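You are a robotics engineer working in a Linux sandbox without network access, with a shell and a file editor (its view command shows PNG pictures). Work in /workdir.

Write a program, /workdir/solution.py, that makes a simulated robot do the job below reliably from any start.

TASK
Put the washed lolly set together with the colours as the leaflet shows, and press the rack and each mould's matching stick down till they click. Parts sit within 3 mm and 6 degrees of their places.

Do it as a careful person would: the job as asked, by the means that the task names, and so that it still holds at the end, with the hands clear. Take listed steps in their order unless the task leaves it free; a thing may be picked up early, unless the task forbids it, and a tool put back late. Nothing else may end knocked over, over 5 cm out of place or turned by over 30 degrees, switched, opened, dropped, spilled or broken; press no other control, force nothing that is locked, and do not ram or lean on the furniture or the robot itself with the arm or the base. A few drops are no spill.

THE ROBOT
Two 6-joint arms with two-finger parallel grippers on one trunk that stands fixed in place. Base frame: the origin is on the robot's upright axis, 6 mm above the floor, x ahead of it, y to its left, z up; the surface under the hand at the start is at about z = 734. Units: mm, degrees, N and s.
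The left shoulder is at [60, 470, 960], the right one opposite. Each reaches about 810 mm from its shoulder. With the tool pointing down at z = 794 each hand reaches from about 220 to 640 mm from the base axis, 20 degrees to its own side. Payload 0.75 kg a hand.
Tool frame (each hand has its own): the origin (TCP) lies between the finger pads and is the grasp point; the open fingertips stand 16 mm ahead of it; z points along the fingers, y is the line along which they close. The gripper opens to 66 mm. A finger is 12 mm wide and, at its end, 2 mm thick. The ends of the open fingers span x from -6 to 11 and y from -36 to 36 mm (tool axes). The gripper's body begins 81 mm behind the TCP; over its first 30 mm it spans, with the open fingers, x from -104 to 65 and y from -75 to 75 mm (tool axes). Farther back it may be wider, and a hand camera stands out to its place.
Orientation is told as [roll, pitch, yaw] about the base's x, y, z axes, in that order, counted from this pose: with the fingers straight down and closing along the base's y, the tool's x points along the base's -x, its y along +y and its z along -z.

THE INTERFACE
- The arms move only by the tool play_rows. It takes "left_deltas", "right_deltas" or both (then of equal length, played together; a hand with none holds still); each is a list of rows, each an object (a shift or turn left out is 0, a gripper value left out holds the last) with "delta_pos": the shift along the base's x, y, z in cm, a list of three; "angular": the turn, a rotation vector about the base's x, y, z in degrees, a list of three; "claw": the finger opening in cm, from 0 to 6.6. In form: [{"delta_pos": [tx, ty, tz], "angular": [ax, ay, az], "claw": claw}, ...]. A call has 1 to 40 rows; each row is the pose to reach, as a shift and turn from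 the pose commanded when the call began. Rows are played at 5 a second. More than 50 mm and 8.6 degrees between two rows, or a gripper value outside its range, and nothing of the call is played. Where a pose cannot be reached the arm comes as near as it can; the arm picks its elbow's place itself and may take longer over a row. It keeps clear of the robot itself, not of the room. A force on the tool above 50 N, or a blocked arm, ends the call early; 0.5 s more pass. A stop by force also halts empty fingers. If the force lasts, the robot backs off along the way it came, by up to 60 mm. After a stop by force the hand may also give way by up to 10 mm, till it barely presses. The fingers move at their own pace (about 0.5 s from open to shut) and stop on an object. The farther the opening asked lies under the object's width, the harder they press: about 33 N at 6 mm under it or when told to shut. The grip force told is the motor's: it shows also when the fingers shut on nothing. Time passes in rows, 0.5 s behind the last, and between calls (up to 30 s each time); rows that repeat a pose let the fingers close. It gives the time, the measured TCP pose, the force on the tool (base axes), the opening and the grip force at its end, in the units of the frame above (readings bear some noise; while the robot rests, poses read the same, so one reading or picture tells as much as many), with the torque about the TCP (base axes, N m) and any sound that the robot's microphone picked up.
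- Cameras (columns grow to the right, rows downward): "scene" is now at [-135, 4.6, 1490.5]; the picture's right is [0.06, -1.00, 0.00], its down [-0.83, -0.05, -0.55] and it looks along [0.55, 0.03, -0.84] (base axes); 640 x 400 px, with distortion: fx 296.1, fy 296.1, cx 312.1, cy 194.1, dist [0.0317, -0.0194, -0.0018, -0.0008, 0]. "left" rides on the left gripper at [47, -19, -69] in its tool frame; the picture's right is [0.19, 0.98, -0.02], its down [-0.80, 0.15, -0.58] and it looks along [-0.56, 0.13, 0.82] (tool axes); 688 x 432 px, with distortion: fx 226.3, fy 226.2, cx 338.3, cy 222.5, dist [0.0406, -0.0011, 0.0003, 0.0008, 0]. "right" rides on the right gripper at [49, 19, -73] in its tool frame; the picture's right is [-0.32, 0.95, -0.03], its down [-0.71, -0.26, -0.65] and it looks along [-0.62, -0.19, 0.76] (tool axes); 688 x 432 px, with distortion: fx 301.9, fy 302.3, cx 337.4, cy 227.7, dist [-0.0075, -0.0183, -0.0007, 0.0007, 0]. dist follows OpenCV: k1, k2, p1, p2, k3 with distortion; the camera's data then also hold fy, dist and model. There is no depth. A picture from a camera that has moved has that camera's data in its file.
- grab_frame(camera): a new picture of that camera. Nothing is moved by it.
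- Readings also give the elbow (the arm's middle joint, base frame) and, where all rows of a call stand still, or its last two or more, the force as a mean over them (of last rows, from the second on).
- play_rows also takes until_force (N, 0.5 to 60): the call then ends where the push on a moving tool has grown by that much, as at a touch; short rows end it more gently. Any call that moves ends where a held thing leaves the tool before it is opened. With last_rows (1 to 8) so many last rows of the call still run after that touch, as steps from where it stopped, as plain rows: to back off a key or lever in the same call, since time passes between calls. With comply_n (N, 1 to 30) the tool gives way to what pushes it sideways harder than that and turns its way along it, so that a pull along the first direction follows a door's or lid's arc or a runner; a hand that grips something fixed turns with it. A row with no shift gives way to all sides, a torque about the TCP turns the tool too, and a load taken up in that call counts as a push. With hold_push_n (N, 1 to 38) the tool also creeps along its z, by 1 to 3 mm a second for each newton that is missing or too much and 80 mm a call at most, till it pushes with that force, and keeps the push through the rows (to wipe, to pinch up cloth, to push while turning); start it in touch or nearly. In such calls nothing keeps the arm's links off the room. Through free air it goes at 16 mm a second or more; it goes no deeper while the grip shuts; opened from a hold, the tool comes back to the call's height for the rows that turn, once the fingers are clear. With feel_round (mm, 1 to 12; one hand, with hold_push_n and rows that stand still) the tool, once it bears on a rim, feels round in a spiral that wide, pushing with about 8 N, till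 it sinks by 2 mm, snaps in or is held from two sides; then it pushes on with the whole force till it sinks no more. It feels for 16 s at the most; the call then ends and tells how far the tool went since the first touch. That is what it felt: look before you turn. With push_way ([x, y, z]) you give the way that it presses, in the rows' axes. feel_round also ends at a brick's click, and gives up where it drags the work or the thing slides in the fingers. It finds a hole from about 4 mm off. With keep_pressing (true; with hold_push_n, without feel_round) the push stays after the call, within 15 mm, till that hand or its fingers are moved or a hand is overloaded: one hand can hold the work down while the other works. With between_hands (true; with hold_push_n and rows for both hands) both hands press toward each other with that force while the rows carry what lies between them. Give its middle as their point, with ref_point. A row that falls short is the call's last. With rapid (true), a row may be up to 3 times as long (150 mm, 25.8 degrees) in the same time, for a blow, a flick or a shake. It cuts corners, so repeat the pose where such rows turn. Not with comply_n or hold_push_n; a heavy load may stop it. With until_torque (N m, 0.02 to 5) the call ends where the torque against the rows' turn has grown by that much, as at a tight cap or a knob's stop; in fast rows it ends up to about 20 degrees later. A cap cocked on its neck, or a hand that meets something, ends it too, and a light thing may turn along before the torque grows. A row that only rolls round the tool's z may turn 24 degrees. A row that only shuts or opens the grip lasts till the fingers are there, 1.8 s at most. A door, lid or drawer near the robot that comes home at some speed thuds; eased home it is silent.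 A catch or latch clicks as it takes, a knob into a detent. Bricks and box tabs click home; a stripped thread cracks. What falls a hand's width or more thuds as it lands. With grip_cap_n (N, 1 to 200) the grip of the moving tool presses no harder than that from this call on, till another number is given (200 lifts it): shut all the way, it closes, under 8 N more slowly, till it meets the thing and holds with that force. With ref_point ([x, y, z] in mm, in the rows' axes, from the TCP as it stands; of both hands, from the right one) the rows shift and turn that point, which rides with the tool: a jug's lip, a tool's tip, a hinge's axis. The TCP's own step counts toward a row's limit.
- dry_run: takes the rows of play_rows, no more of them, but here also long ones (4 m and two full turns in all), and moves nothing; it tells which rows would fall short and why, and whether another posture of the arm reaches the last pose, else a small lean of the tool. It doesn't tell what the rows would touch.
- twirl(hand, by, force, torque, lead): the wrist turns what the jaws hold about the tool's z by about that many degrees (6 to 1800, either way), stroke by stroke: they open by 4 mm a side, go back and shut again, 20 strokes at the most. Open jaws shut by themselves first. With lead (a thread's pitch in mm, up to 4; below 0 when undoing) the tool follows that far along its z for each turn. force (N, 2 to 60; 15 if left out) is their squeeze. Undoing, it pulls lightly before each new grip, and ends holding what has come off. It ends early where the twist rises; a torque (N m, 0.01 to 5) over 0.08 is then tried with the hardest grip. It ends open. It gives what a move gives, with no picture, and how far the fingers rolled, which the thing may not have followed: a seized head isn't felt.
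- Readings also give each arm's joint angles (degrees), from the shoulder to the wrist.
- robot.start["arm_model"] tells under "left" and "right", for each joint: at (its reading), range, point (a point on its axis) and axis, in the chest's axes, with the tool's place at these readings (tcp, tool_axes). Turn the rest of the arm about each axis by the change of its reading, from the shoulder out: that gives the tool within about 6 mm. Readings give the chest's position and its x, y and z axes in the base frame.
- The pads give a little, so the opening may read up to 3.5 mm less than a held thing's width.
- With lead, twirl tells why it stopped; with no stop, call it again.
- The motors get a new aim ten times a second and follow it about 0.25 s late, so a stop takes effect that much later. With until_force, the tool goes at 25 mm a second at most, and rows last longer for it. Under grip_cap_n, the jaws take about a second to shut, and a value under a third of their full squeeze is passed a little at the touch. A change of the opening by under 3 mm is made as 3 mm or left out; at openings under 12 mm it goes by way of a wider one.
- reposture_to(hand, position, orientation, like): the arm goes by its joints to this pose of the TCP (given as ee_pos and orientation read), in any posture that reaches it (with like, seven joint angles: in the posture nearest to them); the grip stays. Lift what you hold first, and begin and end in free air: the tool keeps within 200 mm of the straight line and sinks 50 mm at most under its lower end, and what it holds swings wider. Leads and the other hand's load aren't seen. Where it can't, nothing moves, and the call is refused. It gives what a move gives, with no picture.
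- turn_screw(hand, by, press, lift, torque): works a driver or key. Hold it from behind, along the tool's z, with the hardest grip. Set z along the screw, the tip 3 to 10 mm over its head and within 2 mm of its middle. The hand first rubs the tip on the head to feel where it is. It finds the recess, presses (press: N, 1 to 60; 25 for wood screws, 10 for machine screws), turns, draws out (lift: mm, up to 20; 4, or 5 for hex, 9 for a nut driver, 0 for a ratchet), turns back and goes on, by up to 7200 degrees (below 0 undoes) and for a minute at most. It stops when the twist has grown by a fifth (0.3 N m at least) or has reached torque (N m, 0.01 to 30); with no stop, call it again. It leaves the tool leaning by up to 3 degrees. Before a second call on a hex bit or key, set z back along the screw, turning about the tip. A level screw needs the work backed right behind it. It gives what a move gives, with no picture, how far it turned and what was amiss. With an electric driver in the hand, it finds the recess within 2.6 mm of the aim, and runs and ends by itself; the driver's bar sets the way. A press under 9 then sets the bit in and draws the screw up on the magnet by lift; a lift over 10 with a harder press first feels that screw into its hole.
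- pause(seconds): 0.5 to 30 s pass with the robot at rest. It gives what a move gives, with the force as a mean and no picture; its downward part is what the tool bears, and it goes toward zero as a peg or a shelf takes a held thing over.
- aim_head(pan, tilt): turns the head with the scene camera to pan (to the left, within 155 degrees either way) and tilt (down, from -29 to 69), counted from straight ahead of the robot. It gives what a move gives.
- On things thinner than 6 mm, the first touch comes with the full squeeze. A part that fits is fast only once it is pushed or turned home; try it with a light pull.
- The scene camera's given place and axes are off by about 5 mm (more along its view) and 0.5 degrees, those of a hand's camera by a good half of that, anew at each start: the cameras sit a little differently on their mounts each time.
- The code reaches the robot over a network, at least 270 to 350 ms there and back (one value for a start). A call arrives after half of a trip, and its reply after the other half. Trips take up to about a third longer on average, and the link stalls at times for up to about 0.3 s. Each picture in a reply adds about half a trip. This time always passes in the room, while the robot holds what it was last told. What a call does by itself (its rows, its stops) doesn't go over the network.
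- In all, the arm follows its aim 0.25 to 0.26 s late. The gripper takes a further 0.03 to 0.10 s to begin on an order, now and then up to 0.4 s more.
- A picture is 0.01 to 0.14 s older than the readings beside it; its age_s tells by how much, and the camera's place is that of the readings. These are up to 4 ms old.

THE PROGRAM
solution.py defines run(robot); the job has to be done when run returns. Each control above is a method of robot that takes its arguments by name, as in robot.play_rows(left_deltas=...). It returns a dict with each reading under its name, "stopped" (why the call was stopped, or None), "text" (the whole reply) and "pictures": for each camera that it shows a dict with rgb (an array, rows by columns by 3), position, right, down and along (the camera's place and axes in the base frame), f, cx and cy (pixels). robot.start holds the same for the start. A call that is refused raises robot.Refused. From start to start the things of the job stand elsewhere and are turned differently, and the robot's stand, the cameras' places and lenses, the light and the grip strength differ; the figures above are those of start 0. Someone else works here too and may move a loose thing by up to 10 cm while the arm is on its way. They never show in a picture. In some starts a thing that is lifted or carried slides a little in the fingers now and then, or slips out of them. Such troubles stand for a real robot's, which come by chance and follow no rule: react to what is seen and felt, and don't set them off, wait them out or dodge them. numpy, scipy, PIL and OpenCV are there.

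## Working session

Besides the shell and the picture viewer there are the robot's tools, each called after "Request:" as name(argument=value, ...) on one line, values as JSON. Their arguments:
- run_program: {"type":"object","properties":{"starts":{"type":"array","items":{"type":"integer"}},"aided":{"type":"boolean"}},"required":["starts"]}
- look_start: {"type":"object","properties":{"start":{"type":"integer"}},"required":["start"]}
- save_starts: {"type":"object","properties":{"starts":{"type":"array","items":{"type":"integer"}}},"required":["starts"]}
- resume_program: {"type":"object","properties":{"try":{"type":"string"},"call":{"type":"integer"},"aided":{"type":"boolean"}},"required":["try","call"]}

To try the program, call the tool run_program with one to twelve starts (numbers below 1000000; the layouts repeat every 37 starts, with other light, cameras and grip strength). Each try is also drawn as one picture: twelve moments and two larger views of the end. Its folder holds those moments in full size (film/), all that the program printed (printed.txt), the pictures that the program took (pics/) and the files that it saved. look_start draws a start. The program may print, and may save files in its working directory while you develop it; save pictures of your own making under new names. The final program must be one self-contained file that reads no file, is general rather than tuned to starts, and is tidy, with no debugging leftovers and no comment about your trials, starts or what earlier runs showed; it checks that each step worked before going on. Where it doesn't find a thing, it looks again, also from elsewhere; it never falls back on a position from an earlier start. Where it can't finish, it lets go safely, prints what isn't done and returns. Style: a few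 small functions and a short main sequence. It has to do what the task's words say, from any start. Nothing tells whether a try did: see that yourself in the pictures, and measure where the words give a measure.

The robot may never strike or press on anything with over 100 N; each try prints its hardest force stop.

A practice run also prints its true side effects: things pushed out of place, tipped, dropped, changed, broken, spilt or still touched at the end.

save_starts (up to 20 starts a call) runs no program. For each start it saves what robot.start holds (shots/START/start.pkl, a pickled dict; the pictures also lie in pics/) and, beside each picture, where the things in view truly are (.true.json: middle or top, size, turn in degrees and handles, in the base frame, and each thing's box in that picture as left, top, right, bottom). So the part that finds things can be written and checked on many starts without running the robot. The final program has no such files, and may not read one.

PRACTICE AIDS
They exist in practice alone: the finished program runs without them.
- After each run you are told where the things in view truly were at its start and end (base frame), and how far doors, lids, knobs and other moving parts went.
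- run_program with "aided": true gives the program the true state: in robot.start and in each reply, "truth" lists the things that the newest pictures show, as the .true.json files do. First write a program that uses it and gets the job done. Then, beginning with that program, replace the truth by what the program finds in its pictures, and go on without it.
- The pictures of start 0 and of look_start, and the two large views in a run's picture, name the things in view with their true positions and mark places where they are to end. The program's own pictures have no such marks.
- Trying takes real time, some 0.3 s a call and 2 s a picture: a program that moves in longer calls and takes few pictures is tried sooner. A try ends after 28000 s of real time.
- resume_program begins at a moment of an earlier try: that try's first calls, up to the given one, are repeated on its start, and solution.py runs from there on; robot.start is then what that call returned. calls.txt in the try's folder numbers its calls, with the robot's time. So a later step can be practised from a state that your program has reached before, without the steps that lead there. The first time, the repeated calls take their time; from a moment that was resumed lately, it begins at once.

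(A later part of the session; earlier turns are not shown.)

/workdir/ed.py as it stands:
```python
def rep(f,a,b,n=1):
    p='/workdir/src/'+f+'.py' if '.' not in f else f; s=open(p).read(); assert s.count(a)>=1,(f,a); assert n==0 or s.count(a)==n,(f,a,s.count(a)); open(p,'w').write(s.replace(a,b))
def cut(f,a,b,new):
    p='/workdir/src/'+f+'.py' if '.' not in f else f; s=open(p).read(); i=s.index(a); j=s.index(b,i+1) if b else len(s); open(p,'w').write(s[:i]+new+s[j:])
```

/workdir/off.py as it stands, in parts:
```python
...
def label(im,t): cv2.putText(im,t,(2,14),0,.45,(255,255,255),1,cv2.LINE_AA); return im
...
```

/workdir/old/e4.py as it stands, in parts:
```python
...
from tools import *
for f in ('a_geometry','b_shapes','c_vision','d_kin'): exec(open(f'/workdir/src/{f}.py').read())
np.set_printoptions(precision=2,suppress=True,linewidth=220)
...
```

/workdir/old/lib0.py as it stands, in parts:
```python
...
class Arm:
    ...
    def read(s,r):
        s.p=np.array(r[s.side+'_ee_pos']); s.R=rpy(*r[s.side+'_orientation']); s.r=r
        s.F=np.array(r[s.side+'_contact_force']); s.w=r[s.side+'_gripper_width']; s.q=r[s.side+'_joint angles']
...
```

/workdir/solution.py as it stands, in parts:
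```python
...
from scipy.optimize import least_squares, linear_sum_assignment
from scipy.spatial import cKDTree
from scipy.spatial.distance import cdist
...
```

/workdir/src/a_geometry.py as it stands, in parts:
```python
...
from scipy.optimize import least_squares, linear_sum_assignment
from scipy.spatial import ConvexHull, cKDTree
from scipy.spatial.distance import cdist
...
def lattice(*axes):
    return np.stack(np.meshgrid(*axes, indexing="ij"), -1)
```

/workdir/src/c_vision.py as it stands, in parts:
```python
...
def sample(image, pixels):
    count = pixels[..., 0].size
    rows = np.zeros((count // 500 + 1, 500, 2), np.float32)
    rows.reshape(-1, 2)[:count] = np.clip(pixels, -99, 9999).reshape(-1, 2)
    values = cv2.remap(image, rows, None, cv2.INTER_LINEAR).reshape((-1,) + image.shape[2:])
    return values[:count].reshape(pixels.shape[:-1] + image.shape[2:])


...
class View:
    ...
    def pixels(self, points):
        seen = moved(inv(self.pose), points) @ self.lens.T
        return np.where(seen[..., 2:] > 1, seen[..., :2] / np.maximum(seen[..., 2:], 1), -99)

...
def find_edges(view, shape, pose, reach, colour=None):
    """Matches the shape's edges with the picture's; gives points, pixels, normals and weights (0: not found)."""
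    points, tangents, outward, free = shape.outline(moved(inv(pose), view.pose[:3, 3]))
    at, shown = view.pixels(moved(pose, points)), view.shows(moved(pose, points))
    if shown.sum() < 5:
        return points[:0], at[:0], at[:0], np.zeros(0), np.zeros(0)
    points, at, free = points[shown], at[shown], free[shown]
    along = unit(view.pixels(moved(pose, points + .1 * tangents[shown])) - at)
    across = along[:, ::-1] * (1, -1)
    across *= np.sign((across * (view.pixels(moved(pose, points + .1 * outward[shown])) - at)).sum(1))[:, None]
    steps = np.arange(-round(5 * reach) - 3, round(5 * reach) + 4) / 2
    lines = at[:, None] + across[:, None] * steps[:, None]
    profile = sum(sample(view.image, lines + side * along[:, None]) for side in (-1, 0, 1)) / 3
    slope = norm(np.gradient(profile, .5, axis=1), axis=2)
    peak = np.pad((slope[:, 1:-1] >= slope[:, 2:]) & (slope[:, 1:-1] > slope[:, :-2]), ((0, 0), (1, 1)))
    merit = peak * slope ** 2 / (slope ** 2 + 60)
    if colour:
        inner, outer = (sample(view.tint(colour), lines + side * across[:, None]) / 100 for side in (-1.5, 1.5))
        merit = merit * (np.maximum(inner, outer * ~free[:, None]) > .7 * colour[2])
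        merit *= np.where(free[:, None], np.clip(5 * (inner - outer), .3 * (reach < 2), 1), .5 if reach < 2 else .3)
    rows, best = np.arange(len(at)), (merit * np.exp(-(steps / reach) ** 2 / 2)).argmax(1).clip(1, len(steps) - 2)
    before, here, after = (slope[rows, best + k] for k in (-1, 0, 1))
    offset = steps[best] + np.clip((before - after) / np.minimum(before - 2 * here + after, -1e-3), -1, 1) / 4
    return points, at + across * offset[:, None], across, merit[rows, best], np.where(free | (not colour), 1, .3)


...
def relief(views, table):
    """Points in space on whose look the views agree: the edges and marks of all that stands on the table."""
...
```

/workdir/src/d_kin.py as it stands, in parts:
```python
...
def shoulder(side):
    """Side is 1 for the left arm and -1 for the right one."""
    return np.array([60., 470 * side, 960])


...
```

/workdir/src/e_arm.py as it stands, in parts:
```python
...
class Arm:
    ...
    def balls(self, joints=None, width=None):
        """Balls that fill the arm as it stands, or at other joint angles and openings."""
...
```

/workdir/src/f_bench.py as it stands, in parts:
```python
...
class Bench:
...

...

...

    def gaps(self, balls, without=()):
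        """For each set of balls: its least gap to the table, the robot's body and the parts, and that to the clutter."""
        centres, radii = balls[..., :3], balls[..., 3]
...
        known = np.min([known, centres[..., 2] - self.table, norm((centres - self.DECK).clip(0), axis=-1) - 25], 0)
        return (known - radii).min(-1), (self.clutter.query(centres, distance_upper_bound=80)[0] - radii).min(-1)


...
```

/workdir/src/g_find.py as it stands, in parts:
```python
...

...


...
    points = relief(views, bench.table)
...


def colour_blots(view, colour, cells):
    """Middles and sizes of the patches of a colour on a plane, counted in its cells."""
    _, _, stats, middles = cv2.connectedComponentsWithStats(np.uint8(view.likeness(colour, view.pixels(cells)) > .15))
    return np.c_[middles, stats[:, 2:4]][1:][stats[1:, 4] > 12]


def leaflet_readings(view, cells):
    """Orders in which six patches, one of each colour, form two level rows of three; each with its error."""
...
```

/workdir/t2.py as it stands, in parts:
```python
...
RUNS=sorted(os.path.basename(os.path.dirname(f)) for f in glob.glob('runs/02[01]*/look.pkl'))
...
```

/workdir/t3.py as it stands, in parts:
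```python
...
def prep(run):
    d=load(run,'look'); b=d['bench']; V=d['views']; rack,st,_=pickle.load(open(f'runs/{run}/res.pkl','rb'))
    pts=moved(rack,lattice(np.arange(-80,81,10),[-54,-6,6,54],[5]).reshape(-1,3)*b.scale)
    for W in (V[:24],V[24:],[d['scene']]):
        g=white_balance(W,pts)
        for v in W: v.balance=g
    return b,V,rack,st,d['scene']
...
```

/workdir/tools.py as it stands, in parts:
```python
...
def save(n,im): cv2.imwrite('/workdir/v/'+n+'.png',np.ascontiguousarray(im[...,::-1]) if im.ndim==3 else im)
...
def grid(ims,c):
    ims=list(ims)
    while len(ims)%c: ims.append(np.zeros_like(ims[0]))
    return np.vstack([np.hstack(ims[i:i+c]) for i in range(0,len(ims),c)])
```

View /workdir/v/p.png

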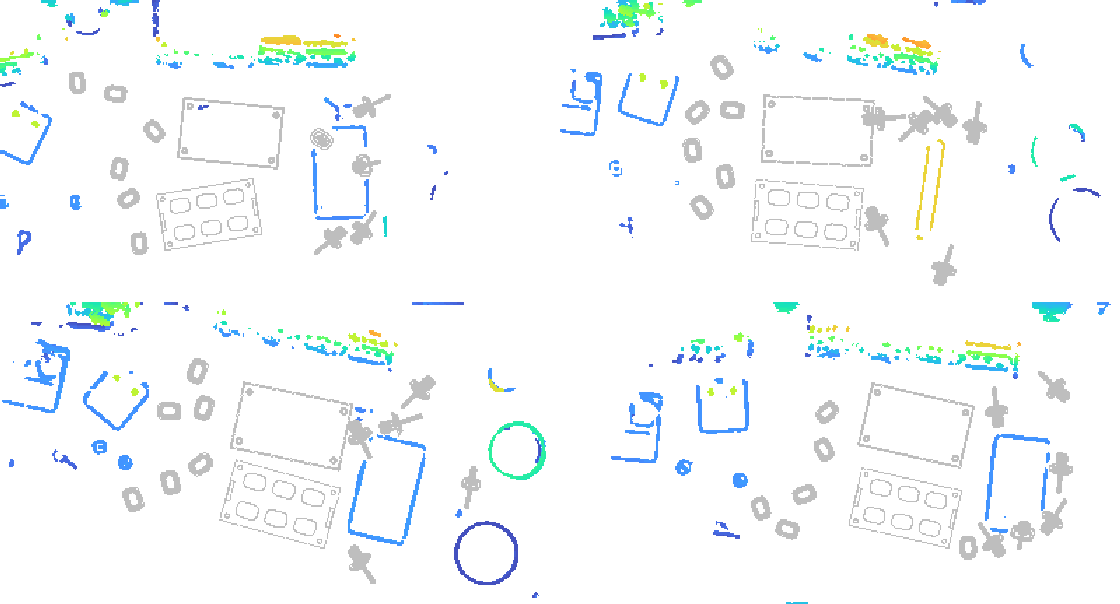

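```bash
cd /workdir && python - <<'E'
from ed import *
cut('g_find','def find_clutter','def colour_blots','''def area_of(points):
    """Function that tells how far places lie outside the area that these points span on the table."""
    sides = ConvexHull(points[:, :2]).equations
    return lambda places: (places[:, :2] @ sides[:, :2].T + sides[:, 2]).max(1)


def map_clutter(bench, views):
    """Puts what is seen on the table in the place of what was feared there; behind the parts it stays feared."""
    points = relief(views, bench.table)
    points = points[(points[:, 2] > bench.table + 8) & (area_of(bench.stand.points())(points) > 0)]
    points = points[cKDTree(bench.points()).query(points)[0] > 11]
    points = points[cKDTree(points).query(points, 10)[0][:, -1] < 10]
    walls = (points - np.arange(0, 250, 6)[:, None, None] * Z).reshape(-1, 3)
    walls = np.unique(walls[walls[:, 2] > bench.table].round(), axis=0)
    feared = bench.clutter.data[bench.clutter.data[:, 2] > bench.table + 115]
    feared = feared[area_of(np.vstack([bench.points(), shoulder(1), shoulder(-1)]))(feared) > 35]
    bench.clutter = cKDTree(np.vstack([walls, feared]))


''')
rep('a_geometry','import cKDTree','import ConvexHull, cKDTree')
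cut('f_bench','    def gaps(','        known = np.min','''    def points(self, without=()):
        return np.vstack([np.zeros((0, 3))] + [part.points() for part in self.found(without)])

    def found(self, without=()):
        return [part for part in self.parts if part.pose is not None and part not in without]

    def gaps(self, balls, without=()):
        """For each set of balls: its least gap to the table, the robot's body and the parts, and that to the clutter."""
        centres, radii = balls[..., :3], balls[..., 3]
        known = cKDTree(self.points(without)).query(centres, distance_upper_bound=80)[0]
''')
s=open('src/c_vision.py').read()
for k,v in dict(a=5,b=.3,c=.5,d=.3,e=.7,div=.8,pw=1.5,w=.3,th=.22).items(): s=s.replace(f"P['{k}']",str(v).lstrip('0'))
i=s.index('P=dict('); s=s[:i]+s[s.index('\n',i)+1:]; s=s.replace('.3*(reach<2)','.3 * (reach < 2)'); open('src/c_vision.py','w').write(s)
E
cat > t1.py <<'E'
from t3 import *
import collections
ims=[]
for run in RUNS:
    b,V,rack,st,sc=prep(run); t=time.time(); cells=lattice([st[0,3]+190],st[1,3]-np.arange(-350,350,1.5),b.table+np.arange(180,-40,-1.5))[0].transpose(1,0,2)
    R=[]
    for v in V+[sc]:
        r=[a for a in leaflet_readings(v,cells)]
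        if r: R.append(min(r,key=lambda a:a[1])+(v,))
    C=collections.Counter(''.join('roygbp'[i] for i in r[0]) for r in R if r[1]<.06)
    print(run,dict(C),len(R),np.percentile([r[1] for r in R],[0,50,100]),np.median([r[2].ravel() for r in R],0),round(time.time()-t,1))
    r=min(R,key=lambda r:r[1]); im=np.uint8(sample(r[-1].image,r[-1].pixels(cells)).clip(0,255)); c=r[3][:,:2].mean(0)
    ims.append(label(up(cv2.getRectSubPix(im,(110,60),(c[0]-20,c[1]-5)),3),run[9:]+' '+''.join('roygbp'[i] for i in r[0])))
save('p',grid(ims,4))
E
sed -i 's/stats\[1:, 4\] > 25/stats[1:, 4] > 12/; s/if 8 < axes\[0, 0\] < 30/if 6 < axes[0, 0] < 22/' src/g_find.py; python t1.py
```

```text
020_start0 {'pobygr': 11} 11 [0.01 0.01 0.05] [17.29  0.37 -2.08 19.72] 3.5
020_start13 {'pobygr': 6} 7 [0.01 0.02 0.18] [16.96  2.1  -1.88 21.08] 2.7
021_start1 {'pyrobg': 17} 18 [0.01 0.01 0.32] [18.    0.09 -1.68 21.46] 2.7
021_start19 {'gbrpyo': 7} 9 [0.   0.01 0.37] [18.31  2.35 -3.27 19.99] 2.6
021_start21 {'pobygr': 13} 14 [0.01 0.01 0.22] [16.71 -1.09 -2.49 19.83] 2.7
021_start22 {'grobyp': 12} 15 [0.01 0.02 0.31] [16.28 -0.43  0.35 18.11] 2.6
021_start27 {'bogpyr': 9} 15 [0.01 0.01 0.35] [19.26  1.42  0.67 11.83] 2.6
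021_start30 {'pobygr': 8} 11 [0.01 0.02 0.22] [18.23  3.13 -0.75 19.89] 2.6
021_start34 {'gbrpyo': 14} 18 [0.01 0.02 0.55] [19.55  2.88  0.53 21.35] 2.6
021_start35 {'robpyg': 12} 17 [0.01 0.02 0.34] [17.42  2.53  0.1  18.21] 2.4
021_start36 {'pobygr': 7} 8 [0.01 0.01 0.17] [19.06  3.62 -3.52 15.16] 2.6
021_start4 {'bogpyr': 9} 12 [0.01 0.02 0.17] [17.12  2.28 -5.17 16.99] 2.6
```

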